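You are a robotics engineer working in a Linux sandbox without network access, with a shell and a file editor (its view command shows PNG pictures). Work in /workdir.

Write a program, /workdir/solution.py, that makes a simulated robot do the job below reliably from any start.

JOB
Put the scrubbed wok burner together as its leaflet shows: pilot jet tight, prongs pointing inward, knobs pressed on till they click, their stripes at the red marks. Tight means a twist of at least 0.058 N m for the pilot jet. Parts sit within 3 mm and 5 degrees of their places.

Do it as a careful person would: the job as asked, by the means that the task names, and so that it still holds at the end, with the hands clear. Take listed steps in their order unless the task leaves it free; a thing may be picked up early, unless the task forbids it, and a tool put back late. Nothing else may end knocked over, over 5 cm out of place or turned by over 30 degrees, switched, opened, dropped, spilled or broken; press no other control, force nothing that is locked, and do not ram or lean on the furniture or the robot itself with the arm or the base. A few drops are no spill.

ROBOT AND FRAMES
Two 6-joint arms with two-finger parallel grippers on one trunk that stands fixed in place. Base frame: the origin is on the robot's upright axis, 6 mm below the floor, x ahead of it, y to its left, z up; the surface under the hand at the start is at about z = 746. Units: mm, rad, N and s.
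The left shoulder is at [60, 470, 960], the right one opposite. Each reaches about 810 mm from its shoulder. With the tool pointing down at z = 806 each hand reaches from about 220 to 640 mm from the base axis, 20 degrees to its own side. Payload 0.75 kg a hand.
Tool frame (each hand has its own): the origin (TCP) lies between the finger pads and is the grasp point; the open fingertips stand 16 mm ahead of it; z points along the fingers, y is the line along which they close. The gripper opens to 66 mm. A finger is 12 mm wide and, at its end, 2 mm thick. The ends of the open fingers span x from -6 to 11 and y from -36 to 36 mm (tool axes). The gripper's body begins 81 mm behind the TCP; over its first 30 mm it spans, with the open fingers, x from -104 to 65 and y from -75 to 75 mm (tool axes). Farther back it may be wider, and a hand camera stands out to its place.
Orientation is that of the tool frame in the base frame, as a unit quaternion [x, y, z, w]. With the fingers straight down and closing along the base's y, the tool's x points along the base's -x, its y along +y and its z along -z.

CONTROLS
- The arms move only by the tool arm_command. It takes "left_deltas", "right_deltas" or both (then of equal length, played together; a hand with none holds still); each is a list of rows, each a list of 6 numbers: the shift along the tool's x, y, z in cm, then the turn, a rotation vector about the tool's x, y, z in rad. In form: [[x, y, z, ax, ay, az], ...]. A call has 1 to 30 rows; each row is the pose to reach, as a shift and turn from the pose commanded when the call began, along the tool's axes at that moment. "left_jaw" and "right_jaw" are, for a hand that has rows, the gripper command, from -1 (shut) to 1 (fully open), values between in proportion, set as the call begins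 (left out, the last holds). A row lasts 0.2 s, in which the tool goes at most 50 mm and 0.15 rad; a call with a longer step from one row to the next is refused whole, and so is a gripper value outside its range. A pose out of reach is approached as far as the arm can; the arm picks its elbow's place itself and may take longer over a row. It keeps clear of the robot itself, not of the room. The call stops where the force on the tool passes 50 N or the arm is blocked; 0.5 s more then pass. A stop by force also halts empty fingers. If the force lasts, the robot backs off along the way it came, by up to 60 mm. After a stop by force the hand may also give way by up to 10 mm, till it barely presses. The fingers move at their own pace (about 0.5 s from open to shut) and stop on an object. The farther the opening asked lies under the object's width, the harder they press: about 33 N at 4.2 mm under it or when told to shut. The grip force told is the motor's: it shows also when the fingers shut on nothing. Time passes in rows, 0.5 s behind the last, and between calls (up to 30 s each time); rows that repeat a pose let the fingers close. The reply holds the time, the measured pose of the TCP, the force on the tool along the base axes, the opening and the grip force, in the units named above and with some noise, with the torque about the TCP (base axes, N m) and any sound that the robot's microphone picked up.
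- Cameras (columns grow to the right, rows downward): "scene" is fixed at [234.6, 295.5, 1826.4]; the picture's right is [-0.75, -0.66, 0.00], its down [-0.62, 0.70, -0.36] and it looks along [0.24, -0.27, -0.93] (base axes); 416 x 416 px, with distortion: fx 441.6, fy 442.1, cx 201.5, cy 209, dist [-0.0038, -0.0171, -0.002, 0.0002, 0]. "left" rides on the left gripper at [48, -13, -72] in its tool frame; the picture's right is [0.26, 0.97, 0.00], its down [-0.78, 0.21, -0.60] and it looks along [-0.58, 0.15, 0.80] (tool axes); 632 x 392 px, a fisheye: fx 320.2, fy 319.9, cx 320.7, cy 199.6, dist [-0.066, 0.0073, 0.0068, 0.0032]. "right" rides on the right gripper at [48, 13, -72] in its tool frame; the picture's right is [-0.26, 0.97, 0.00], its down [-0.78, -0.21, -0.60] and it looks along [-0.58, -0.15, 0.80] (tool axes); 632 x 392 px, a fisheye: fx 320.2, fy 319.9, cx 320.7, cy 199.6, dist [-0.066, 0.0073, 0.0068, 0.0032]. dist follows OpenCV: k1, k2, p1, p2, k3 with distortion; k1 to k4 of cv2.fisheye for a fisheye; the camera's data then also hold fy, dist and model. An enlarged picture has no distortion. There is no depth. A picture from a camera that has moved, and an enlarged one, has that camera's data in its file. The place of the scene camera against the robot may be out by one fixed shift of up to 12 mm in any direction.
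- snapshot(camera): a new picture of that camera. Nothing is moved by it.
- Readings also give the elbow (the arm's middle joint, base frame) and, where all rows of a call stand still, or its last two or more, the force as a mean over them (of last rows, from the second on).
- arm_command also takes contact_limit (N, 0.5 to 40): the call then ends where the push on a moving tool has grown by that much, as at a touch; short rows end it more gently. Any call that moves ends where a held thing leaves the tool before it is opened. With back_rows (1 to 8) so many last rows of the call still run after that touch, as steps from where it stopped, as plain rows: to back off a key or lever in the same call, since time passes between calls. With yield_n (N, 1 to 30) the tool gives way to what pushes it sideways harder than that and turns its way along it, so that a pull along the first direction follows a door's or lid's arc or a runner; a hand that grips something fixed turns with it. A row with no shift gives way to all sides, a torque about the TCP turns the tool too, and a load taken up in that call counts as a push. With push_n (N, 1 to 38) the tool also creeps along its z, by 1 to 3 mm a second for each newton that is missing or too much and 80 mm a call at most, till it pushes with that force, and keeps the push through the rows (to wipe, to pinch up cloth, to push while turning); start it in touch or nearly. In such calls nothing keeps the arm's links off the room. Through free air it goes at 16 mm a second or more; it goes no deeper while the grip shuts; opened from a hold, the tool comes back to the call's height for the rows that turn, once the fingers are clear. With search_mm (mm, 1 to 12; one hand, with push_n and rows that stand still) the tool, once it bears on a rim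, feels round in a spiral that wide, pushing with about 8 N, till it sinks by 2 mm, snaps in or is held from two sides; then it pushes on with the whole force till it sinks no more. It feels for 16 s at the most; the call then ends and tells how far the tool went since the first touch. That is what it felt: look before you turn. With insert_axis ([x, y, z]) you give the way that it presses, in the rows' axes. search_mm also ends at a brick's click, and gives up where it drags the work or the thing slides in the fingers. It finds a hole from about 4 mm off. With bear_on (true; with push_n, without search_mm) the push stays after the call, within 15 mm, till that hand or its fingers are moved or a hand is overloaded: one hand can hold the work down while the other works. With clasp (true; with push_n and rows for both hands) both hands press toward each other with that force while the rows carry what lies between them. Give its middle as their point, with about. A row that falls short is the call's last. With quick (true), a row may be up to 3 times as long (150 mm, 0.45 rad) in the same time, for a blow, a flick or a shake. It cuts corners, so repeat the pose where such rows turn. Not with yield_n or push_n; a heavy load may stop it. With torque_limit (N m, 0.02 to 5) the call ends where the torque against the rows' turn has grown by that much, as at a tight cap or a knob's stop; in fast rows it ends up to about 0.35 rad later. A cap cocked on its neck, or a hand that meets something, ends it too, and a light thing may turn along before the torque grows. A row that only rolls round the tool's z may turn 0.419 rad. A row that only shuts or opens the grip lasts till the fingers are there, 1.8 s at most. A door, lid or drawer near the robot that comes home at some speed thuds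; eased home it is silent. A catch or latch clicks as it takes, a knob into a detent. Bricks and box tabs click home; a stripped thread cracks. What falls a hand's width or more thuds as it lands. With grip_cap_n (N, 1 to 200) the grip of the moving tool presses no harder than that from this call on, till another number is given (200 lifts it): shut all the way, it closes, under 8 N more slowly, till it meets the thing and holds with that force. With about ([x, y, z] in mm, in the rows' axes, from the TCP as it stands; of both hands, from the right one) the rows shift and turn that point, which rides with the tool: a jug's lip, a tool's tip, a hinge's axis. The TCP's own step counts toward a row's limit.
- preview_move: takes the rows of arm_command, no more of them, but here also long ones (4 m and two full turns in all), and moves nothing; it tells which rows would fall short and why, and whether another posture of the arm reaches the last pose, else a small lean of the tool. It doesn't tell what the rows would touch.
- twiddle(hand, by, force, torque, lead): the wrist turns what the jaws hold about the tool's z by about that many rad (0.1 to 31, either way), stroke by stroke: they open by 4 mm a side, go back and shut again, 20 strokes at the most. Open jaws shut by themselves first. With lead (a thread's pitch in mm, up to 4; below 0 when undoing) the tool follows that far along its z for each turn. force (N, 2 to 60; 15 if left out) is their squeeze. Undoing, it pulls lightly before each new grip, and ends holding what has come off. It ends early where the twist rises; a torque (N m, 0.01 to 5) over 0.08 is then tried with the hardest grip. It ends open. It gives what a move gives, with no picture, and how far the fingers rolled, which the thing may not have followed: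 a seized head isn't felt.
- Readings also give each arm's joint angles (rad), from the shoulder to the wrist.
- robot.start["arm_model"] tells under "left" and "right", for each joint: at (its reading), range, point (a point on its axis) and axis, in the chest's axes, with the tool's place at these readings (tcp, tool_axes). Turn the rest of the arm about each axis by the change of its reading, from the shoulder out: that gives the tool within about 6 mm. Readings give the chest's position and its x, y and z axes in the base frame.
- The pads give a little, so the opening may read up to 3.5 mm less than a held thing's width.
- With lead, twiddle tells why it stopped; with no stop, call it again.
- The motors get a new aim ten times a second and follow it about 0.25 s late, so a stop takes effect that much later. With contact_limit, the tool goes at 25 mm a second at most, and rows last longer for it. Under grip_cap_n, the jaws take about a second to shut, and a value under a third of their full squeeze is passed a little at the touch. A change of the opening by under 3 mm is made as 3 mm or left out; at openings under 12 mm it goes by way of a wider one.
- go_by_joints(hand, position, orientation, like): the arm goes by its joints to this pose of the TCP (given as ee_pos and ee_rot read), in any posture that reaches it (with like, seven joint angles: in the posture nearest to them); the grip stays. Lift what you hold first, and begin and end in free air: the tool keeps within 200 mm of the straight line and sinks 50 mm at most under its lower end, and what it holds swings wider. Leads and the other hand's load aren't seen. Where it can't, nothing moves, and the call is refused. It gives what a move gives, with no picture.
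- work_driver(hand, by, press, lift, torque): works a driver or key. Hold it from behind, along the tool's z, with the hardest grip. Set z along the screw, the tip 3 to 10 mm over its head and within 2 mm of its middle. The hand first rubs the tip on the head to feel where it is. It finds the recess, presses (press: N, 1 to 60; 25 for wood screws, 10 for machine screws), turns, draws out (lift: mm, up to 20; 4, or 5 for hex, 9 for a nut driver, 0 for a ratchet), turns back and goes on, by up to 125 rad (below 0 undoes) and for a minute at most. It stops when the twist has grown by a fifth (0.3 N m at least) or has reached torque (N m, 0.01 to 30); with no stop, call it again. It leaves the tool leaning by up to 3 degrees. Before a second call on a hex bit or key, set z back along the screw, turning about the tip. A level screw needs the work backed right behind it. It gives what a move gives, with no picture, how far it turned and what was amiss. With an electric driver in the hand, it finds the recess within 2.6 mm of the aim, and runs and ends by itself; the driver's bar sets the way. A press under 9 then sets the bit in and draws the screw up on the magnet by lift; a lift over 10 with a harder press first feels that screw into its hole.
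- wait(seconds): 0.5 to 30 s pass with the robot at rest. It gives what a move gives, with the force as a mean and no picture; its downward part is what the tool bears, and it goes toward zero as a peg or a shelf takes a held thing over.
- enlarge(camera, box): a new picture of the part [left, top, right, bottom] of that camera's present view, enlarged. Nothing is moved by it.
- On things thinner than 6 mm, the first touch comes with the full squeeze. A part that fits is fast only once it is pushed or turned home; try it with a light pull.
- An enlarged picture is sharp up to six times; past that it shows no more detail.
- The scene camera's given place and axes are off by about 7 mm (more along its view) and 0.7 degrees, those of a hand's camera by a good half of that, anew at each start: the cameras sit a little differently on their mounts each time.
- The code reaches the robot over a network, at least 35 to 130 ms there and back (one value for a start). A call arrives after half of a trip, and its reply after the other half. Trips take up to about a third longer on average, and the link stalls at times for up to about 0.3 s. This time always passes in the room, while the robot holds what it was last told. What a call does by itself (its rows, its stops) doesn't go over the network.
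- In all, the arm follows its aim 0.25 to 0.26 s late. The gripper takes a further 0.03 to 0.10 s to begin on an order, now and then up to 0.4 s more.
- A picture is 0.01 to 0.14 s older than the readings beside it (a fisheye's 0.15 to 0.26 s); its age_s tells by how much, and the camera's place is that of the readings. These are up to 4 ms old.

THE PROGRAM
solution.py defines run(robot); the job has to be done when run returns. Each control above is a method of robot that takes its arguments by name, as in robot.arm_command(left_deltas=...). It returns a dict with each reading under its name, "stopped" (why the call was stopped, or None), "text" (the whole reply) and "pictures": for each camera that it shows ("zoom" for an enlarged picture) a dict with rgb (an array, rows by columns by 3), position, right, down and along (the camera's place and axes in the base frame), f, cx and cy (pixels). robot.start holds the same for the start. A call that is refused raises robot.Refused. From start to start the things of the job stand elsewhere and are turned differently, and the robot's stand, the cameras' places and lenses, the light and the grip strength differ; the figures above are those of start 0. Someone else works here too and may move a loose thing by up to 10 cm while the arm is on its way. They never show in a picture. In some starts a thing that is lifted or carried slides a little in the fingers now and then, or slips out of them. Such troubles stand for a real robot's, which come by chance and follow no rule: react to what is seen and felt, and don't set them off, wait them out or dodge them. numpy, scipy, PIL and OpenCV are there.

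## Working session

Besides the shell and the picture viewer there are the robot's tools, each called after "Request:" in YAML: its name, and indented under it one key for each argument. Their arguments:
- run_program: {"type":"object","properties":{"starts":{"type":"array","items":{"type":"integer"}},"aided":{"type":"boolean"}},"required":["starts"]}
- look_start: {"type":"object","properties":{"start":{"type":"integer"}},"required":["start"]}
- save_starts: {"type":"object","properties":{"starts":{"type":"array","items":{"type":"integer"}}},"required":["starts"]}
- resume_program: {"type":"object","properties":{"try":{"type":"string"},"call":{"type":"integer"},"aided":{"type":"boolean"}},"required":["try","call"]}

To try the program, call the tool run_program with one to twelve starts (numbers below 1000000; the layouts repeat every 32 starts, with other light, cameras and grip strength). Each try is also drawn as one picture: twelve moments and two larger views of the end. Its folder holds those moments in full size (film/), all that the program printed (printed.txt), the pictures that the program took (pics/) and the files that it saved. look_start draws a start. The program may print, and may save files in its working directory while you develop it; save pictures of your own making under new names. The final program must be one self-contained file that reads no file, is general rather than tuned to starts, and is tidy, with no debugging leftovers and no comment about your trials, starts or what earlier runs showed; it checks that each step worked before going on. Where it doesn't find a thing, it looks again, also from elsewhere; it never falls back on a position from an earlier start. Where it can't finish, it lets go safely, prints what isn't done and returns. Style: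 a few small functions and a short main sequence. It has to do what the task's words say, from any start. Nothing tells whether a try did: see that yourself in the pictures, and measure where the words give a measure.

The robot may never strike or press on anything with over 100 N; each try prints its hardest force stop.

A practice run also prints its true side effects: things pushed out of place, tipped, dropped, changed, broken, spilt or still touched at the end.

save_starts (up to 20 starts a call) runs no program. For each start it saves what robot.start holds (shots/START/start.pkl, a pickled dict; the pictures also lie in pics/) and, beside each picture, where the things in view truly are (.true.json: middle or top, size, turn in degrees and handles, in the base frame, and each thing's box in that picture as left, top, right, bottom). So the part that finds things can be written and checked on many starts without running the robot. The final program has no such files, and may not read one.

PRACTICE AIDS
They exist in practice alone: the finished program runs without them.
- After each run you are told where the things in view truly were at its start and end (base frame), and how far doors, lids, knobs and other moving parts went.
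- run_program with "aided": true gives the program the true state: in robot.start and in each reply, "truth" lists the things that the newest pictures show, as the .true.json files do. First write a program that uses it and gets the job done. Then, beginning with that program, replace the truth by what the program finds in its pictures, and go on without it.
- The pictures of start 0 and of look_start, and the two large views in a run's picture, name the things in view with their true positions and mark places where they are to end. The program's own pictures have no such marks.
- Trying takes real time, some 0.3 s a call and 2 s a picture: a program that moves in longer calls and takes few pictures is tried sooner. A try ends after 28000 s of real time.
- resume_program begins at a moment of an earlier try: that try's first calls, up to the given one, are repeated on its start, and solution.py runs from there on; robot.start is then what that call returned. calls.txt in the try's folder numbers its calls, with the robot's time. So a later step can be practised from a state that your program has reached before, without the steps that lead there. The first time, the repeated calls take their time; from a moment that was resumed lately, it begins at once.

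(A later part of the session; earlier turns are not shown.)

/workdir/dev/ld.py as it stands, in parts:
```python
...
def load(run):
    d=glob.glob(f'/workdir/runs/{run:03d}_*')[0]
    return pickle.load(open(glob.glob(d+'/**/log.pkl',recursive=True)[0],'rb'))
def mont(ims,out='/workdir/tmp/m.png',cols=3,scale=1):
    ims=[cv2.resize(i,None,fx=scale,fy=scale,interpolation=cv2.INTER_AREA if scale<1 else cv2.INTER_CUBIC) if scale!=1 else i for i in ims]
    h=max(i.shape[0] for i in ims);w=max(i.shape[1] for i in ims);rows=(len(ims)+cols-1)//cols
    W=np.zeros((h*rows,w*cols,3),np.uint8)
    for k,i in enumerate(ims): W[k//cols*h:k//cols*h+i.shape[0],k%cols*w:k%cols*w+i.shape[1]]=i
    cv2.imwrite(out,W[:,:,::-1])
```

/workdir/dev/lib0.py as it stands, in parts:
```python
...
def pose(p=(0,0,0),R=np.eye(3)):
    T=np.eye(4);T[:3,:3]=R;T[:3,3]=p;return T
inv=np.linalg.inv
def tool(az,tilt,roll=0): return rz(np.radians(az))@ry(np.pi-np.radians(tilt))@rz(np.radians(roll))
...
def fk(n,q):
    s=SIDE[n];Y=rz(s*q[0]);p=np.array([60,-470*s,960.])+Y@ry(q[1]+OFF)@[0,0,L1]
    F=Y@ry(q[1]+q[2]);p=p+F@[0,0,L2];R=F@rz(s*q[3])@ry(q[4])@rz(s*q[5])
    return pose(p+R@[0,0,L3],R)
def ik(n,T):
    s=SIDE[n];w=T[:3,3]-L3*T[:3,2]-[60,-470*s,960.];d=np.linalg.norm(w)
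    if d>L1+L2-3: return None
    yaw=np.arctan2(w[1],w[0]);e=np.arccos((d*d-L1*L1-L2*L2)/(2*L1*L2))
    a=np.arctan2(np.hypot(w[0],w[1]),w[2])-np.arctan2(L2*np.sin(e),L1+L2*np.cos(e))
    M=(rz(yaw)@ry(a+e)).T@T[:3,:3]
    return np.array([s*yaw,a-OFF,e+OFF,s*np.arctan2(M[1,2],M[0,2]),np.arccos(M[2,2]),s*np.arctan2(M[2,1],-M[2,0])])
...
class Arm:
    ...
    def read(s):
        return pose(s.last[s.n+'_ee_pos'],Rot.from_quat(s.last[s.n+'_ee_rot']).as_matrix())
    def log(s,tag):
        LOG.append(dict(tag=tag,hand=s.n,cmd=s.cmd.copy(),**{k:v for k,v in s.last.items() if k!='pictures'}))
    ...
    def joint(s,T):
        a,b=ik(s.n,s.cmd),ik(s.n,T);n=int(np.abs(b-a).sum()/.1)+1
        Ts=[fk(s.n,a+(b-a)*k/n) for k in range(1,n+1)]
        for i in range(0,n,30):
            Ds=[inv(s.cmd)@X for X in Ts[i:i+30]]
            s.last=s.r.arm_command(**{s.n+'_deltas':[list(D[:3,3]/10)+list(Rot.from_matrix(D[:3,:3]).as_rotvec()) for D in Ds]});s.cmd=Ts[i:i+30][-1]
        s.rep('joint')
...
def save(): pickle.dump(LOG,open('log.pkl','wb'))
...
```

```bash
cd /workdir/dev; cat lib0.py; cat models.py; cat ba.py; cat ld.py; cat P.json
```

```text
import numpy as np, cv2, pickle, time
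from scipy.spatial.transform import Rotation as Rot
SIDE={'left':-1,'right':1}
def rot(v): return Rot.from_rotvec(v).as_matrix()
def rz(a): return rot([0,0,a])
def ry(a): return rot([0,a,0])
def pose(p=(0,0,0),R=np.eye(3)):
    T=np.eye(4);T[:3,:3]=R;T[:3,3]=p;return T
inv=np.linalg.inv
def tool(az,tilt,roll=0): return rz(np.radians(az))@ry(np.pi-np.radians(tilt))@rz(np.radians(roll))
L1,L2,L3,OFF=305.94,300.,199.8,0.1974
def fk(n,q):
    s=SIDE[n];Y=rz(s*q[0]);p=np.array([60,-470*s,960.])+Y@ry(q[1]+OFF)@[0,0,L1]
    F=Y@ry(q[1]+q[2]);p=p+F@[0,0,L2];R=F@rz(s*q[3])@ry(q[4])@rz(s*q[5])
    return pose(p+R@[0,0,L3],R)
def ik(n,T):
    s=SIDE[n];w=T[:3,3]-L3*T[:3,2]-[60,-470*s,960.];d=np.linalg.norm(w)
    if d>L1+L2-3: return None
    yaw=np.arctan2(w[1],w[0]);e=np.arccos((d*d-L1*L1-L2*L2)/(2*L1*L2))
    a=np.arctan2(np.hypot(w[0],w[1]),w[2])-np.arctan2(L2*np.sin(e),L1+L2*np.cos(e))
    M=(rz(yaw)@ry(a+e)).T@T[:3,:3]
    return np.array([s*yaw,a-OFF,e+OFF,s*np.arctan2(M[1,2],M[0,2]),np.arccos(M[2,2]),s*np.arctan2(M[2,1],-M[2,0])])
def ok(n,T):
    q=ik(n,T)
    return q is not None and abs(q[3])<3 and .15<q[4]<2.15 and abs(q[5])<3.0 and q[1]<1.2
LOG=[]
class Arm:
    def __init__(s,robot,name):
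        s.r=robot;s.n=name;s.last=robot.start;s.cmd=s.read()
    def read(s):
        return pose(s.last[s.n+'_ee_pos'],Rot.from_quat(s.last[s.n+'_ee_rot']).as_matrix())
    def log(s,tag):
        LOG.append(dict(tag=tag,hand=s.n,cmd=s.cmd.copy(),**{k:v for k,v in s.last.items() if k!='pictures'}))
    def rep(s,tag):
        E=s.read();s.log(tag)
        print(tag,s.n,np.round(s.cmd[:3,3],1),'err',np.round(E[:3,3]-s.cmd[:3,3],1),np.round(np.degrees(Rot.from_matrix(E[:3,:3]@s.cmd[:3,:3].T).as_rotvec()),2),'F',s.last[s.n+'_wrist_force'],'op',s.last[s.n+'_opening'],s.last['stopped'] or '')
    def go(s,T,step=30,hold=0,jaw=None,quiet=False,**kw):
        D=inv(s.cmd)@T;d=D[:3,3];w=Rot.from_matrix(D[:3,:3]).as_rotvec()
        n=int(max(1,np.ceil(np.linalg.norm(d)/step),np.ceil(np.linalg.norm(w)/.12)))
        rows=[list(d*k/n/10)+list(w*k/n) for k in list(range(1,n+1))+[n]*hold]
        if jaw is not None: kw[s.n+'_jaw']=jaw
        s.last=s.r.arm_command(**{s.n+'_deltas':rows},**kw)
        s.cmd=T.copy()
        s.log('go') if quiet else s.rep('go')
    def jump(s,T,quiet=False):
        q=ik(s.n,T)
        s.last=s.r.go_by_joints(hand=s.n,position=list(T[:3,3]),orientation=list(Rot.from_matrix(T[:3,:3]).as_quat()),like=list(np.insert(q,2,0)))
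        s.cmd=T.copy()
        s.log('jump') if quiet else s.rep('jump')
    def joint(s,T):
        a,b=ik(s.n,s.cmd),ik(s.n,T);n=int(np.abs(b-a).sum()/.1)+1
        Ts=[fk(s.n,a+(b-a)*k/n) for k in range(1,n+1)]
        for i in range(0,n,30):
            Ds=[inv(s.cmd)@X for X in Ts[i:i+30]]
            s.last=s.r.arm_command(**{s.n+'_deltas':[list(D[:3,3]/10)+list(Rot.from_matrix(D[:3,:3]).as_rotvec()) for D in Ds]});s.cmd=Ts[i:i+30][-1]
        s.rep('joint')
    def shot(s,box=None,cam=None):
        cam=cam or s.n
        r=s.r.enlarge(camera=cam,box=[int(b) for b in box]) if box is not None else s.r.snapshot(camera=cam)
        p=list(r['pictures'].values())[0]
        LOG.append(dict(tag='shot',hand=s.n,cam=cam,pic=p,cmd=s.cmd.copy(),**{k:v for k,v in s.last.items() if k!='pictures'}))
        return p
def save(): pickle.dump(LOG,open('log.pkl','wb'))
def camtool(n):
    s=SIDE[n]
    return pose([48,13*s,-72],np.array([[-.26*s,.97,0],[-.78,-.21*s,-.6],[-.58,-.15*s,.8]]).T)
from core import *
P0=dict(
 body=dict(H=34,x0=-160,x1=110,w=110,fz=2,r0=74,r1=78,rz=8,c0=28,c1=32,cz=9,mr=9,mz=29,mc=2,mh=4,sx=-65,sf=6.5,sfz=4,sr=3,sz=16,sc=.9,kx=-132,ky=50,kr=11.5,kz=4,ksr=3,ksz=17,kc=.9,R=104,a=15,b=11,ai=11,bi=6.7,oz=20,tx0=-111,tx1=-104,tw=4),
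 inner=dict(r=16,z1=22,z2=36,R=21,H=40,ri=13,c=1),
 crown=dict(rs=12,z1=8,R=21,z2=18,H=23,r3=17,z3=20.8,r4=9,z4=22.5),
 ring=dict(ri=32.5,R=53,z1=24,r2=50,z2=26,r3=46,rl=37,z3=26,H=33,rli=33.5),
 flame=dict(ri=38,R=53,z1=13,r2=50,H=16),
 guard=dict(ri=79,R=81,H=46),
 jet=dict(R=7.5,z1=12,h=7.4,z2=28,z3=34,h2=4,rn=3.5,z4=39,rt=2.6,H=40,rb=3.3),
 knob=dict(R=18,z1=11,r2=17,z2=12,fa=19,fb=6,H=30,ta=17,tb=4.7,s0=3,s1=16,sw=1.7),
 prong=dict(a=10,t=6,z1=60,x2=45,z2=72,z3=80,x4=0,H=82,z5=74,b=10),
)
def body(H,x0,x1,w,fz,r0,r1,rz,c0,c1,cz,mr,mz,mc,mh,sx,sf,sfz,sr,sz,sc,kx,ky,kr,kz,ksr,ksz,kc,R,a,b,ai,bi,oz,tx0,tx1,tw):
    p=[(block(x0,x1,-w,w,-H,0),STEEL),(lathe([(r0,fz),(0,fz)]),BOWL),(lathe([(r1,0),(r1,rz),(r0,rz),(r0,fz)]),STEEL),
       (lathe([(c1,fz),(c1,cz),(c0,cz),(c0,fz)],32),IRON),(lathe([(mr,fz),(mr,mz-mc),(mr-mc,mz),(mh,mz)],20),BRASS),(lathe([(mh,mz),(0,mz)],20),IRON),
       (lathe([(sf,fz),(sf,sfz),(sr,sfz),(sr,sz-sc),(sr-sc,sz),(0,sz)],16)+[sx,0,0],BRASS)]
    for s in (-1,1):
        p.append((lathe([(kr,0),(kr,kz),(ksr,kz),(ksr,ksz-kc),(ksr-kc,ksz),(0,ksz)],20)+[kx,s*ky,0],BRASS))
        t=np.array([(tx0,0,.05),(tx1,-tw,.05),(tx1,tw,.05)])+[0,s*ky,0]
        p.append((capped(t[None])[1:],RED))
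    for k in range(4):
        p.append((apply(turn('z',(k+.5)*np.pi/2)@shift(R),boxes((-a,a,-b,b,0),(-a,a,-b,b,oz),(-ai,ai,-bi,bi,oz),(-ai,ai,-bi,bi,0))),IRON))
    return Shape(*p)
def inner(r,z1,z2,R,H,ri,c): return Shape((lathe([(9.5,0),(r,0),(r,z1),(R,z2),(R,H),(ri+c,H),(ri,H-c),(ri,20),(9.5,20),(9.5,0)],32),IRON))
def crown(rs,z1,R,z2,H,r3,z3,r4,z4): return Shape((lathe([(0,0),(rs,0),(rs,z1),(R,z1),(R,z2),(r3,z3),(r4,z4),(0,H)],32),BRASS))
def ring(ri,R,z1,r2,z2,r3,rl,z3,H,rli): return Shape((lathe([(ri,0),(R,0),(R,z1),(r2,z2),(r3,z2),(rl,z3),(rl,H),(rli,H),(rli,z3),(ri,z3),(ri,0)]),IRON))
def flame(ri,R,z1,r2,H): return Shape((lathe([(ri,0),(R,0),(R,z1),(r2,H),(ri,H),(ri,0)]),BRASS))
def guard(ri,R,H): return Shape((lathe([(ri,H),(ri,0),(R,0),(R,H)],64),MIRROR),(lathe([(R,H),(ri,H)],64),WHITE))
def jet(R,z1,h,z2,z3,h2,rn,z4,rt,H,rb):
    return Shape((lathe([(0,0),(rb,0)],16),IRON),(lathe([(rb,0),(R,0),(R,z1),(0,z1)],24),BRASS),(lathe([(h,z1),(h,z2),(h2,z3),(0,z3)],6),BRASS),(lathe([(rn,z3),(rn,z4),(rt,H),(0,H)],16),BRASS))
def knob(R,z1,r2,z2,fa,fb,H,ta,tb,s0,s1,sw):
    return Shape((lathe([(0,0),(R,0),(R,z1),(r2,z2),(0,z2)],32),RED),(capped(boxes((-fa,fa,-fb,fb,z2),(-ta,ta,-tb,tb,H))),RED),(capped(boxes((s0,s1,-sw,sw,H+.05)))[1:],WHITE))
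def prong(a,t,z1,x2,z2,z3,x4,H,z5,b):
    o=np.array([(-a,0),(b,0),(b,z1),(x2,z2),(x2,z3),(x4,H),(-a,z5)])
    return Shape((apply(turn('x',np.pi/2),capped(np.array([np.c_[o,np.full(len(o),s)] for s in(-t,t)]),(0,70))),IRON))
def bench(H=34):
    return Shape((block(-170+25*-1+0,170-25,-370,370,-H-12,-H),BLUE),(block(-500,400,-700,700,-H-40,-H-12),BENCH))
def finger(op,g=0):
    lv=[(-21,21,6.5,27,-70),(-27,32,5,27,-45),(-22,24,3.8,20,-27),(-13,15,2,11,-7),(-1,6,0,2,16)]
    r=capped(boxes(*[(x0-g,x1+g,op/2+y0-g,op/2+y1+g,z+(g if z>0 else 0)) for x0,x1,y0,y1,z in lv]))
    return Shape((r,IRON),((r*[1,-1,1])[:,::-1],IRON))
def draw(pic,outl,scale=1,gamma=.7):
    I=(255*(pic.rgb/255.)**gamma).astype('u1')
    if scale!=1: I=cv2.resize(I,None,fx=scale,fy=scale,interpolation=cv2.INTER_CUBIC)
    for o in outl:
        if not len(o.points): continue
        pl,st=o.peaks(o.points,3);now=pic.project(o.points)
        good=(st*np.exp(-(pl-(now*o.normal).sum(1)[:,None])**2/4.5)).max(1)
        for p,g in zip(now,good): cv2.circle(I,tuple(int(v) for v in ((p+.5)*scale-.5)*16),16,(0,255,0) if g>.4 else (255,0,255),-1,cv2.LINE_AA,4)
    return I
from models import *
from ld import *
import time,json,os
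np.set_printoptions(suppress=True,linewidth=200,precision=2)
def reading(s):
    n=s['hand'];T=shift(*s[n+'_ee_pos']);T[:3,:3]=Rotation.from_quat(s[n+'_ee_rot']).as_matrix();return T
class V:
    def __init__(s,e):
        s.e=e;s.pic=Picture(e['pic']);s.hand=e['cam']!='scene'
        if s.hand: s.CT=inv(s.pic.given)@reading(e);s.f=finger(e[e['hand']+'_opening'],3)
    def masks(s): return [(s.f,s.pic.pose@s.CT)] if s.hand else []
def lock(v,things,others,reach=40,yaws=(-7,-4,-1,2,5),base=None):
    pic=v.pic;best=(-1,None);base=pic.given if base is None else base
    c=apply(things[0][1],things[0][0].middle)
    for y in (yaws if v.hand else (0,)):
        pic.pose=about(c,turn('z',y*DEG))@base
        o=Outline(pic,things,others,v.masks(),120)
        if len(o.points)<10: continue
        d,sc=o.slide(reach*max(1,int(pic.focus[0]/500)),2*max(1,int(pic.focus[0]/500)))
        pic.pose=pic.pose@motion(np.r_[0,0,0,np.array([d[1],-d[0],0])/pic.focus[0]])
        for rs in ((16,10),(10,6),(5,3)):
            M,score,cov=fit([pic],things,others,v.masks(),sigma=(15,.1),reaches=rs,count=300);pic.pose=inv(M)@pic.pose
        if score>best[0]: best=(score,pic.pose)
    if best[1] is not None: pic.pose=best[1]
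    return best[0]
def bundle(views,fn,P,T,others,fixed=(),reaches=(8,6,4,3,3),psig=1.5,camsig=(10,.1),Ts=None):
    P=dict(P);keys=[k for k in P if k not in fixed];n=len(keys)
    for reach in reaches:
        sh=fn(**P);dE=np.array([(fn(**{**P,k:P[k]+.01}).edges-sh.edges)*100 for k in keys])
        data=[]
        for vi,v in enumerate(views):
            if Ts is not None: T=Ts[vi]
            o=Outline(v.pic,[(sh,T)],others,v.masks(),900)
            if len(o.points)<10: data.append(None);continue
            p=apply(inv(T),o.points);a=sh.edges[:,0];d=sh.edges[:,1]-a
            f=np.clip(((p[:,None]-a)*d).sum(2)/np.maximum((d*d).sum(1),1e-9),0,1)
            k=norm(a+f[...,None]*d-p[:,None],axis=2).argmin(1);f=f[np.arange(len(p)),k]
            dP=(dE[:,k,0]*(1-f)[:,None]+dE[:,k,1]*f[:,None])@T[:3,:3].T
            data.append((o,dP,*o.peaks(o.points,reach*max(1,v.pic.focus[0]/800))))
        x=np.zeros(n);xs=np.zeros((len(views),6))
        for width0 in np.geomspace(reach/2,max(reach/5,.7),5):
            A=np.eye(n)/psig**2;b=-A@x;keep=[];sc=[]
            for i,(v,dd) in enumerate(zip(views,data)):
                if dd is None: keep.append(None);sc.append(0);continue
                width=width0*max(1,v.pic.focus[0]/800)
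                o,dP,places,st=dd;piv=o.points.mean(0)
                p=apply(about(piv,motion(xs[i])),o.points+np.tensordot(x,dP,1));now=v.pic.project(p)
                slope=np.stack([((v.pic.project(p+.01*e)-now)*o.normal).sum(1)*100 for e in np.eye(3)],1)
                J=np.c_[slope,np.cross(p-piv,slope)];K=np.einsum('kij,ij->ik',dP,slope)
                gap=places-(now*o.normal).sum(1)[:,None];w=st*np.exp(-gap**2/(2*width**2));w*=(o.weight/(w.sum(1)+.15)/(4*width**2))[:,None]
                W=w.sum(1)[:,None];r=(w*gap).sum(1);pr=np.diag(np.repeat(camsig,6//len(camsig))**-2.)
                Hi=inv(J.T@(J*W)+pr);G=J.T@(K*W);g=J.T@r-pr@xs[i]
                A+=K.T@(K*W)-G.T@Hi@G;b+=K.T@r-G.T@Hi@g;keep.append((Hi,G,g))
                sc.append(o.weight@(st*np.exp(-gap**2/4.5)).max(1)/o.weight.sum())
            dx=np.linalg.solve(A,b);x+=dx
            for i,kk in enumerate(keep):
                if kk: xs[i]+=kk[0]@(kk[2]-kk[1]@dx)
        for k,d in zip(keys,x): P[k]+=d
        for v,dd,xi in zip(views,data,xs):
            if dd: v.pic.pose=inv(about(dd[0].points.mean(0),motion(xi)))@v.pic.pose
    sd=np.sqrt(np.diag(inv(A)))
    print('scores',np.array(sc));print(' '.join(f'{k}={P[k]:.2f}({s:.2f})' for k,s in zip(keys,sd)))
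    return P
def getP():
    return json.load(open('P.json')) if os.path.exists('P.json') else P0
def putP(n,p):
    P=getP();P[n]=p;json.dump(P,open('P.json','w'))
B1=shift(548,9,757+34)@turn('z',-2*DEG)@shift(17.5)
import pickle,glob,numpy as np,cv2
def load(run):
    d=glob.glob(f'/workdir/runs/{run:03d}_*')[0]
    return pickle.load(open(glob.glob(d+'/**/log.pkl',recursive=True)[0],'rb'))
def mont(ims,out='/workdir/tmp/m.png',cols=3,scale=1):
    ims=[cv2.resize(i,None,fx=scale,fy=scale,interpolation=cv2.INTER_AREA if scale<1 else cv2.INTER_CUBIC) if scale!=1 else i for i in ims]
    h=max(i.shape[0] for i in ims);w=max(i.shape[1] for i in ims);rows=(len(ims)+cols-1)//cols
    W=np.zeros((h*rows,w*cols,3),np.uint8)
    for k,i in enumerate(ims): W[k//cols*h:k//cols*h+i.shape[0],k%cols*w:k%cols*w+i.shape[1]]=i
    cv2.imwrite(out,W[:,:,::-1])
{"body": {"H": 25.264325119511856, "x0": -157.673344608006, "x1": 107.66169468925956, "w": 108.00143358197245, "fz": 0.984031815388288, "r0": 72.72028584189792, "r1": 77.47347001993498, "rz": 6.17819789199861, "c0": 26.907465705136012, "c1": 31.07150285983516, "cz": 5.91103775040874, "mr": 9.12227166221405, "mz": 24.846312098080777, "mc": 8.472796201984963, "mh": 1.1198679331477437, "sx": -63.93946555165453, "sf": 6.485600813000993, "sfz": 1.7389024850164865, "sr": 2.629185118708535, "sz": 12.069687502623118, "sc": 0.3434622944535736, "kx": -130.72588391714612, "ky": 50, "kr": 10.897525815877785, "kz": 3.1768246394159823, "ksr": 2.53125462044698, "ksz": 14.866821132886436, "kc": 0.29493586352022777, "R": 100.92359806756575, "a": 14.324346969125433, "b": 10.314939881706017, "ai": 10.491092650999521, "bi": 6.505284904292496, "oz": 15.35716201566244, "tx0": -109.9679128809513, "tx1": -102.94348179350305, "tw": 4.196476832667386}, "inner":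 {"r": 16, "z1": 22, "z2": 36, "R": 21, "H": 40, "ri": 13, "c": 1}, "crown": {"rs": 12, "z1": 8, "R": 21, "z2": 18, "H": 23, "r3": 17, "z3": 20.8, "r4": 9, "z4": 22.5}, "ring": {"ri": 32.5, "R": 53, "z1": 24, "r2": 50, "z2": 26, "r3": 46, "rl": 37, "z3": 26, "H": 33, "rli": 33.5}, "flame": {"ri": 38, "R": 53, "z1": 13, "r2": 50, "H": 16}, "guard": {"ri": 79, "R": 81, "H": 46}, "jet": {"R": 7.5, "z1": 12, "h": 7.4, "z2": 28, "z3": 34, "h2": 4, "rn": 3.5, "z4": 39, "rt": 2.6, "H": 40, "rb": 3.3}, "knob": {"R": 18, "z1": 11, "r2": 17, "z2": 12, "fa": 19, "fb": 6, "H": 30, "ta": 17, "tb": 4.7, "s0": 3, "s1": 16, "sw": 1.7}, "prong": {"a": 10, "t": 6, "z1": 60, "x2": 45, "z2": 72, "z3": 80, "x4": 0, "H": 82, "z5": 74, "b": 10}}
```

View /workdir/start0/pics/000_scene.png

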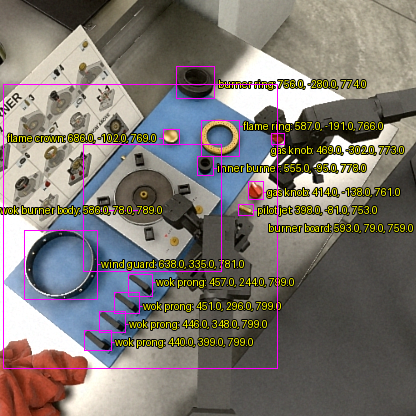

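```bash
cd /workdir/dev; cat t2.py; cat t3.py; cat e4.py | head -60; cat e3.py | head -80; python3 -c "
import json;d=json.load(open('../shots/1/pics/000_scene.true.json'));print(json.dumps(d)[:3000])"
```

```text
from ba import *
S=[l for l in load(6) if l['tag']=='shot'];be=[(bench(),B1)]
P=P0['body']
sc=[V(S[i]) for i in range(1,6)]
print(lock(sc[0],[(body(**P),B1)],be))
for v in sc[1:]: v.pic.pose=sc[0].pic.pose
P=bundle(sc[:1],body,P,B1,be,fixed=['H','fz','rz','cz','mz','sfz','sz','kz','ksz','oz','ky'],reaches=(6,4,3,3),camsig=(10,.005))
for v in sc[1:]: v.pic.pose=sc[0].pic.pose
P=bundle(sc,body,P,B1,be,fixed=['H','fz','rz','cz','mz','sfz','sz','kz','ksz','oz','ky'],reaches=(4,3,3),camsig=(10,.005))
hv=[V(S[i]) for i in range(15,70,2)]
for it in range(3):
    s=np.array([lock(v,[(body(**P),B1)],be) for v in hv]);print(s)
    good=[v for v,x in zip(hv,s) if x>np.median(s)-.08]
    P=bundle(good+sc,body,P,B1,be,fixed=['ky'])
putP('body',P)
sh=body(**P)
mont([draw(v.pic,[Outline(v.pic,[(sh,B1)],be,v.masks())]) for v in (hv[0],hv[1],hv[14],hv[15])],cols=2)
pickle.dump([(v.pic.pose,x) for v,x in zip(hv,s)],open('hv6.pkl','wb'))
from ba import *
import lib0
from scipy.optimize import least_squares
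S=[l for l in load(6) if l['tag']=='shot']
hv=pickle.load(open('hv6.pkl','rb'))
for hand in ('left','right'):
    D=[]
    for i,(C,sc) in zip(range(15,70,2),hv):
        e=S[i]
        if sc<.6 or e['hand']!=hand: continue
        T=reading(e);G=Picture(e['pic']).given;CT=inv(T)@G;Tt=C@inv(CT)
        q=lib0.ik(hand,T);D.append((q,T,C,CT))
        print(hand,q,'dp',Tt[:3,3]-T[:3,3],'rot base',twist_of(Tt@inv(T))[3:]/DEG,'tool',twist_of(inv(T)@Tt)[3:]/DEG)
    def res(x,mode):
        r=[]
        for q,T,C,CT in D:
            X=lib0.fk(hand,q+x[:6]*(mode&1))
            X=X@motion(x[6:12])
            W=about(B1[:3,3],motion(x[12:18]*[1,1,1,0,0,1]))
            X=W@X
            if mode&2: X=about(X[:3,3],motion(np.r_[0,0,0,x[18:21]]))@X
            d=twist_of(inv(X@CT)@C);r+=list(d[:3]/.5)+list(d[3:]/.003)
        return np.r_[r,x[:6]/.05,x[6:9]/5,x[9:12]/.05,x[12:15]/10,x[15:18]/.01,x[18:]/.05]
    for mode in (0,1,2,3):
        s=least_squares(res,np.zeros(21),args=(mode,));r=s.fun[:6*len(D)].reshape(-1,6)
        print(mode,'rms mm',r[:,:3].std(0)*.5,'deg',r[:,3:].std(0)*.003/DEG,'dq',s.x[:6]/DEG,'tool',s.x[6:9],s.x[9:12]/DEG,'W',s.x[12:15],s.x[17]/DEG,s.x[18:]/DEG)
def run(robot):
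    try: main(robot)
    finally: save()
def main(robot):
    np.set_printoptions(suppress=True,linewidth=200)
    L=Arm(robot,'left');R=Arm(robot,'right')
    R.jump(pose([250,-400,1000],tool(0,0)),quiet=True)
    c=R.shot(cam='scene')
    P=c['position']+c['along']*620
    print(P)
    a=c['along'];z=np.array([-.75,-.66,0]);z/=np.linalg.norm(z);z-=a*(z@a);z/=np.linalg.norm(z)
    for name,x in (('alongx',a),('alongy',np.cross(a,z)),('along-y',-np.cross(a,z))):
        Rm=np.array([x,np.cross(z,x),z]).T
        G=pose(P+z*60,Rm);print(ik('left',G))
        L.joint(G);L.go(G,hold=3)
        for p,h in (([0,0,-70],115),([0,0,-25],50),([0,33,0],35)):
            d=(L.read()@[*p,1])[:3]-c['position'];u,v=c['cx']+c['f']*d@c['right']/(d@c['along']),c['cy']+c['f']*d@c['down']/(d@c['along'])
            L.shot([u-h,v-h,u+h,v+h],'scene');LOG[-1]['what']=name
    L.joint(pose([400,100,1000],tool(-90,70,0)))
    R.joint(pose([400,-100,1000],tool(90,70,0)))
    for y in (-60,-30,-10,10,30,50,70,90,110):
        R.go(pose([400,y,1000],tool(90,70,0)))
        if R.last['stopped'] or 'short' in R.last['text']: print(R.last['text'][-400:])
        if y in(-60,30): R.shot()
    R.shot();R.shot(cam='scene')
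    R.go(pose([400,-100,1000],tool(90,70,0)))
def run(robot):
    try: main(robot)
    finally: save()
def fpx(c,p):
    d=np.array(p)-c['position'];x,y,z=d@c['right'],d@c['down'],d@c['along'];r=np.hypot(x,y);t=np.arctan2(r,z);k=c['dist']
    t=t*(1+k[0]*t**2+k[1]*t**4+k[2]*t**6+k[3]*t**8)
    return c['cx']+c['f']*t*x/r,c['cy']+c['fy']*t*y/r
def main(robot):
    np.set_printoptions(suppress=True,linewidth=200)
    T={t['name']:t for t in robot.start['truth']}
    L=Arm(robot,'left');R=Arm(robot,'right')
    home={A.n:pose([250,-400*SIDE[A.n],1000],tool(0,0)) for A in (L,R)}
    for A in (L,R): A.jump(home[A.n],quiet=True)
    for A in (L,R):
        A.jump(pose([300,-250*SIDE[A.n],880],tool(0,-25)),quiet=True)
        for j in (1,.4,-.2,-1,1):
            A.go(A.cmd,jaw=j,hold=4,quiet=True);A.shot();A.shot([130,10,510,390]);A.shot([200,60,440,300]);LOG[-1]['what']='finger'
        A.jump(home[A.n],quiet=True)
    b=pose(T['wok burner body']['centre'],rz(np.radians(T['wok burner body']['yaw']+90)))@pose([18,0,2])
    at=lambda *p:(b@[*p,1])[:3]
    def view(A,name,p,size,views):
        for az,tilt,roll,dist in views:
            Rm=tool(az,tilt,roll);C=pose(R=Rm)@camtool(A.n)
            d=C[:3,:3]@[0,-.17,1];d/=np.linalg.norm(d)
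            G=pose(np.array(p)-d*dist-C[:3,3],Rm);H=G.copy();H[2,3]=max(930,G[2,3])
            if not ok(A.n,G) or not ok(A.n,H): print('no',name,az,tilt);continue
            A.jump(H,quiet=True);A.go(pose([0,0,15])@G,quiet=True,hold=1)
            c=A.shot();u,v=fpx(c,p);h=max(55,320*size/2/dist+30)
            A.shot([max(u-h,0),max(v-h,0),u+h,v+h]);LOG[-1]['what']=name
            A.go(H,quiet=True)
    V=lambda az,d:[(az,32,0,d+25),(az+40,10,0,d),(az+5,25,160,d)]
    view(R,'stud',at(-65,0,8),25,V(30,150))
    view(R,'main',at(0,0,12),66,V(45,165))
    view(R,'shaft',at(-132,-50,8),30,V(10,150))
    view(R,'socket',at(-74,-74,10),45,V(20,150))
    for n,s in [('inner burner',50),('flame crown',50),('burner ring',110),('flame ring',110),('pilot jet',45),('gas knob',45)]:
        view(R,n,T[n]['centre'],s,V(20,175 if s>100 else 155))
    R.jump(home['right'],quiet=True)
    view(L,'wind guard',T['wind guard']['centre'],165,[(-10,10,0,260),(-20,25,160,220)])
    view(L,'wok prong',T['wok prong']['centre'],95,[(-5,30,0,230),(60,15,0,220),(85,20,0,240),(-10,25,160,190)])
    L.jump(pose([400,60,950],tool(-40,60,90)),quiet=True)
    R.jump(pose([400,-110,950],tool(60,55,0)),quiet=True)
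    for r in (90,45,0,-45,-90):
        L.go(pose([400,60,950],tool(-40,60,r)),quiet=True,hold=2);R.shot();R.shot([130,10,510,390]);LOG[-1]['what']='other'
        c=R.shot(cam='scene');d=(L.cmd@[0,0,-60,1])[:3]-c['position'];u,v=c['cx']+c['f']*d@c['right']/(d@c['along']),c['cy']+c['f']*d@c['down']/(d@c['along'])
        R.shot([u-65,v-65,u+65,v+65],'scene');LOG[-1]['what']='other'
{"time_s": 0.0, "things": [{"name": "inner burner", "centre": [506.0, -155.0, 777.0], "size": [42.0, 42.0, 40.0], "yaw": -92.0, "tilt": 0, "foot_top_z": [757.0, 797.0], "box": [205, 156, 222, 176]}, {"name": "flame crown", "centre": [651.0, -164.0, 769.0], "size": [42.0, 42.0, 23.0], "yaw": 26.0, "tilt": 0, "foot_top_z": [757.0, 780.0], "box": [161, 130, 177, 146]}, {"name": "burner ring", "centre": [656.0, -299.0, 774.0], "size": [106.0, 106.0, 33.0], "yaw": 84.0, "tilt": 0, "foot_top_z": [757.0, 790.0], "box": [176, 81, 216, 119]}, {"name": "flame ring", "centre": [512.0, -280.0, 765.0], "size": [106.0, 106.0, 16.0], "yaw": -92.0, "tilt": 0, "foot_top_z": [757.0, 773.0], "box": [217, 114, 257, 151]}, {"name": "wind guard", "centre": [586.0, 264.0, 780.0], "size": [162.0, 162.0, 46.0], "yaw": 170.0, "tilt": 0, "foot_top_z": [757.0, 803.0], "box": [47, 248, 122, 321]}, {"name": "wok prong", "centre": [448.0, 347.0, 798.0], "size": [12.0, 55.0, 82.0], "yaw": -92.0, "tilt": 0, "foot_top_z": [757.0, 839.0], "box": [96, 340, 123, 360]}, {"name": "wok prong", "centre": [446.0, 295.0, 798.0], "size": [12.0, 55.0, 82.0], "yaw": -92.0, "tilt": 0, "foot_top_z": [757.0, 839.0], "box": [112, 320, 137, 341]}, {"name": "wok prong", "centre": [445.0, 243.0, 798.0], "size": [12.0, 55.0, 82.0], "yaw": -92.0, "tilt": 0, "foot_top_z": [757.0, 839.0], "box": [127, 300, 152, 321]}, {"name": "wok prong", "centre":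 [443.0, 191.0, 798.0], "size": [12.0, 55.0, 82.0], "yaw": -92.0, "tilt": 0, "foot_top_z": [757.0, 839.0], "box": [141, 281, 166, 302]}, {"name": "pilot jet", "centre": [396.0, -173.0, 765.0], "size": [15.0, 15.0, 40.0], "yaw": 48.0, "tilt": 90, "foot_top_z": [757.0, 772.0], "box": [245, 180, 262, 188]}, {"name": "gas knob", "centre": [405.0, -238.0, 772.0], "size": [36.0, 38.0, 30.0], "yaw": -106.0, "tilt": 0, "foot_top_z": [757.0, 787.0], "box": [256, 154, 271, 171]}, {"name": "gas knob", "centre": [342.0, -279.0, 760.0], "size": [36.0, 38.0, 30.0], "yaw": 120.0, "tilt": 0, "foot_top_z": [745.0, 775.0], "box": [284, 159, 300, 174]}, {"name": "wok burner body", "centre": [548.0, 9.0, 789.0], "size": [220.0, 285.0, 63.0], "yaw": -92.0, "tilt": 0, "foot_top_z": [757.0, 820.0], "box": [93, 145, 227, 277]}, {"name": "burner board", "centre": [555.0, 9.0, 758.0], "size": [740.0, 340.0, 26.0], "yaw": -92.0, "tilt": 0, "foot_top_z": [745.0, 771.0], "box": [11, 77, 289, 378]}]}
```

```bash
cd /workdir/dev; cat > v1.py <<'E'
from ld import *
S=[l for l in load(8) if l['tag']=='shot']
g=lambda i:(255*(S[i]['pic']['rgb']/255.)**.65).astype('u1')
mont([g(i) for i in (45,47,49,51,53,55,57,59,61)],cols=3,scale=.75)
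mont([g(i) for i in (63,65,67,69,71,73,75,77,79,81,31,33)],out='/workdir/tmp/m2.png',cols=4,scale=.7)
E
python3 v1.py
```

```text
(no output)
```

View /workdir/tmp/m.png

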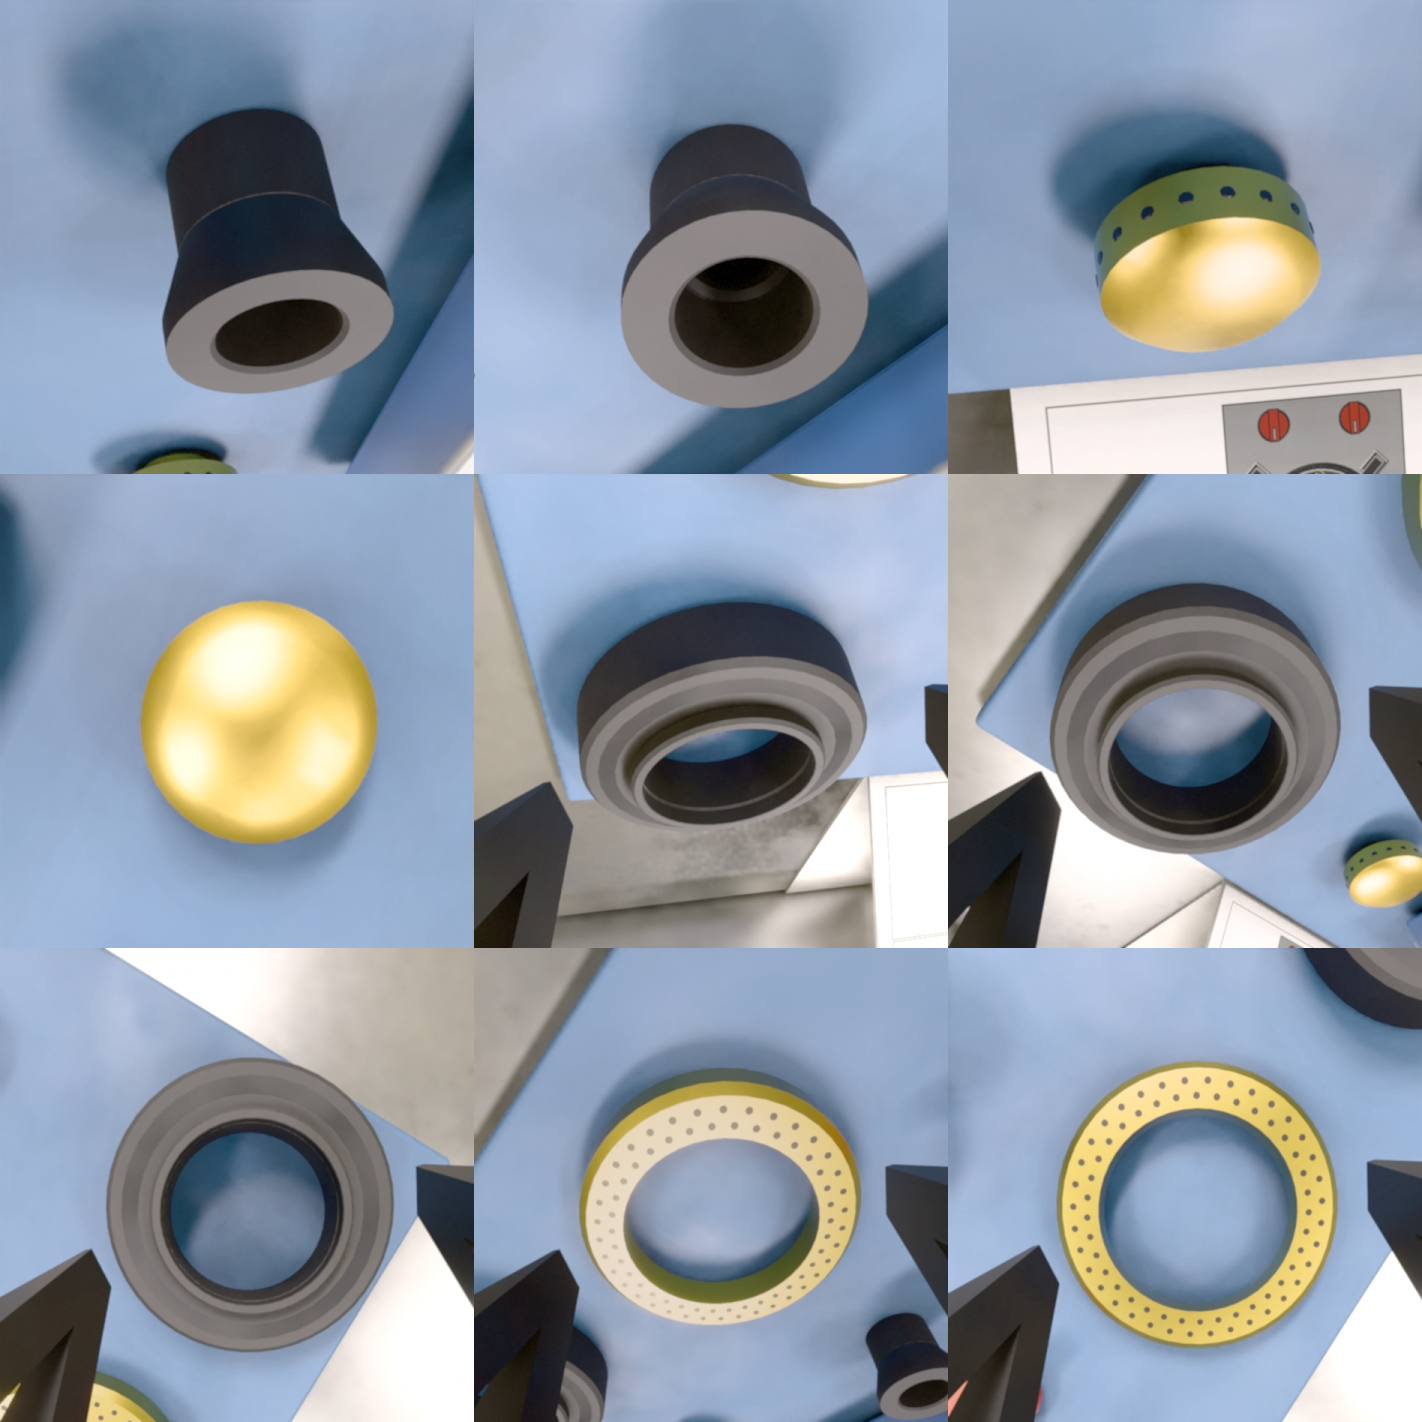

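View /workdir/tmp/m2.png

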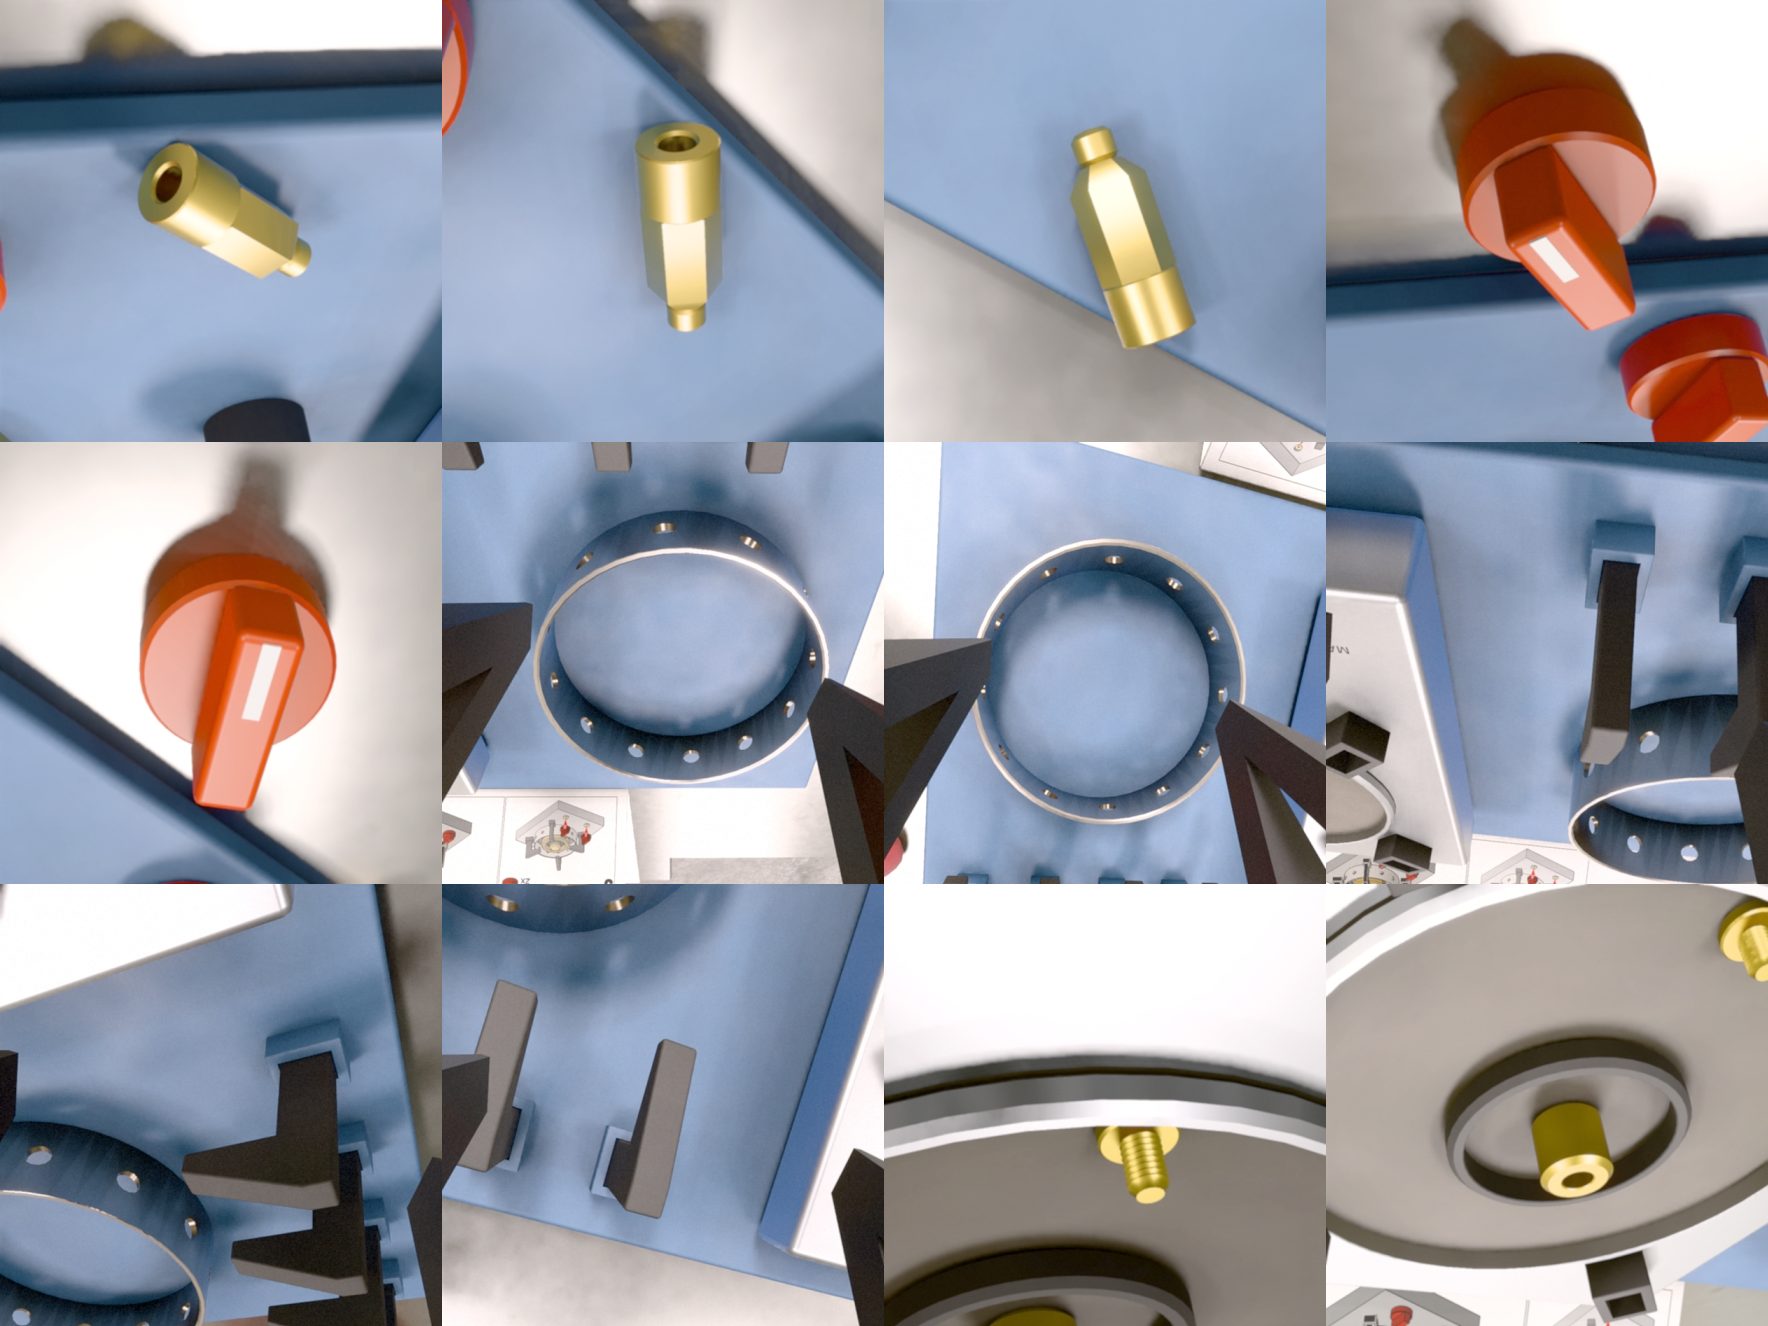

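```bash
cd /workdir/dev; cat > e5.py <<'E'
def run(robot):
    try: main(robot)
    finally: save()
def main(robot):
    np.set_printoptions(suppress=True,linewidth=200,precision=1)
    R=Arm(robot,'right')
    R.joint(pose([540,-40,930],tool(40,40,0)))
    q0=ik('right',R.cmd)
    def step(tag,q,hold=0,n=1):
        a=ik('right',R.cmd)
        Ts=[fk('right',a+(q-a)*k/n) for k in list(range(1,n+1))+[n]*hold]
        Ds=[inv(R.cmd)@X for X in Ts]
        R.last=robot.arm_command(right_deltas=[list(D[:3,3]/10)+list(Rot.from_matrix(D[:3,:3]).as_rotvec()) for D in Ds]);R.cmd=Ts[-1];R.log(tag)
        r=ik('right',R.read())
        print(tag,round(R.last['time'],1),'cmd',(q-q0)*1e3,'read',(r-q0)*1e3,'err',(r-q)*1e3,R.last['right_wrist_force'])
    u=np.array([1,1,-1,1,1,1.]);w=np.array([1,4,4,1.5,2,1.5])
    step('big',q0-.08*u,n=4);step('big',q0,n=4)
    for k in range(3): step('hold',q0)
    q=q0.copy()
    for k in range(10): q=q+.002*u;step('+2',q)
    for k in range(2): step('hold',q,hold=5)
    for k in range(16): q=q-.001*u*w;step('-w',q)
    for k in range(10): q=q-.002*u;step('-2',q)
    for k in range(2): step('hold',q,hold=5)
    for d in (.06,.005,.005,.01,.01,.02,.02,.001,.001,.001,-.06,-.005,-.005,-.01,-.01,-.02,-.02,-.001,-.001,-.001):
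        q=q+d*u;step(f'{d}',q,hold=2)
    u=np.array([1,1,1,1,1,1.])
    for d in (.06,.005,.005,.01,.01,-.06,-.005,-.005,-.01,-.01):
        q=q+d*u;step(f'slow{d}',q,n=8)
E
./mk.sh lib0.py e5.py; cat mk.sh
```

```text
#!/bin/bash
cd /workdir/dev; cat "$@" > ../solution.py
```

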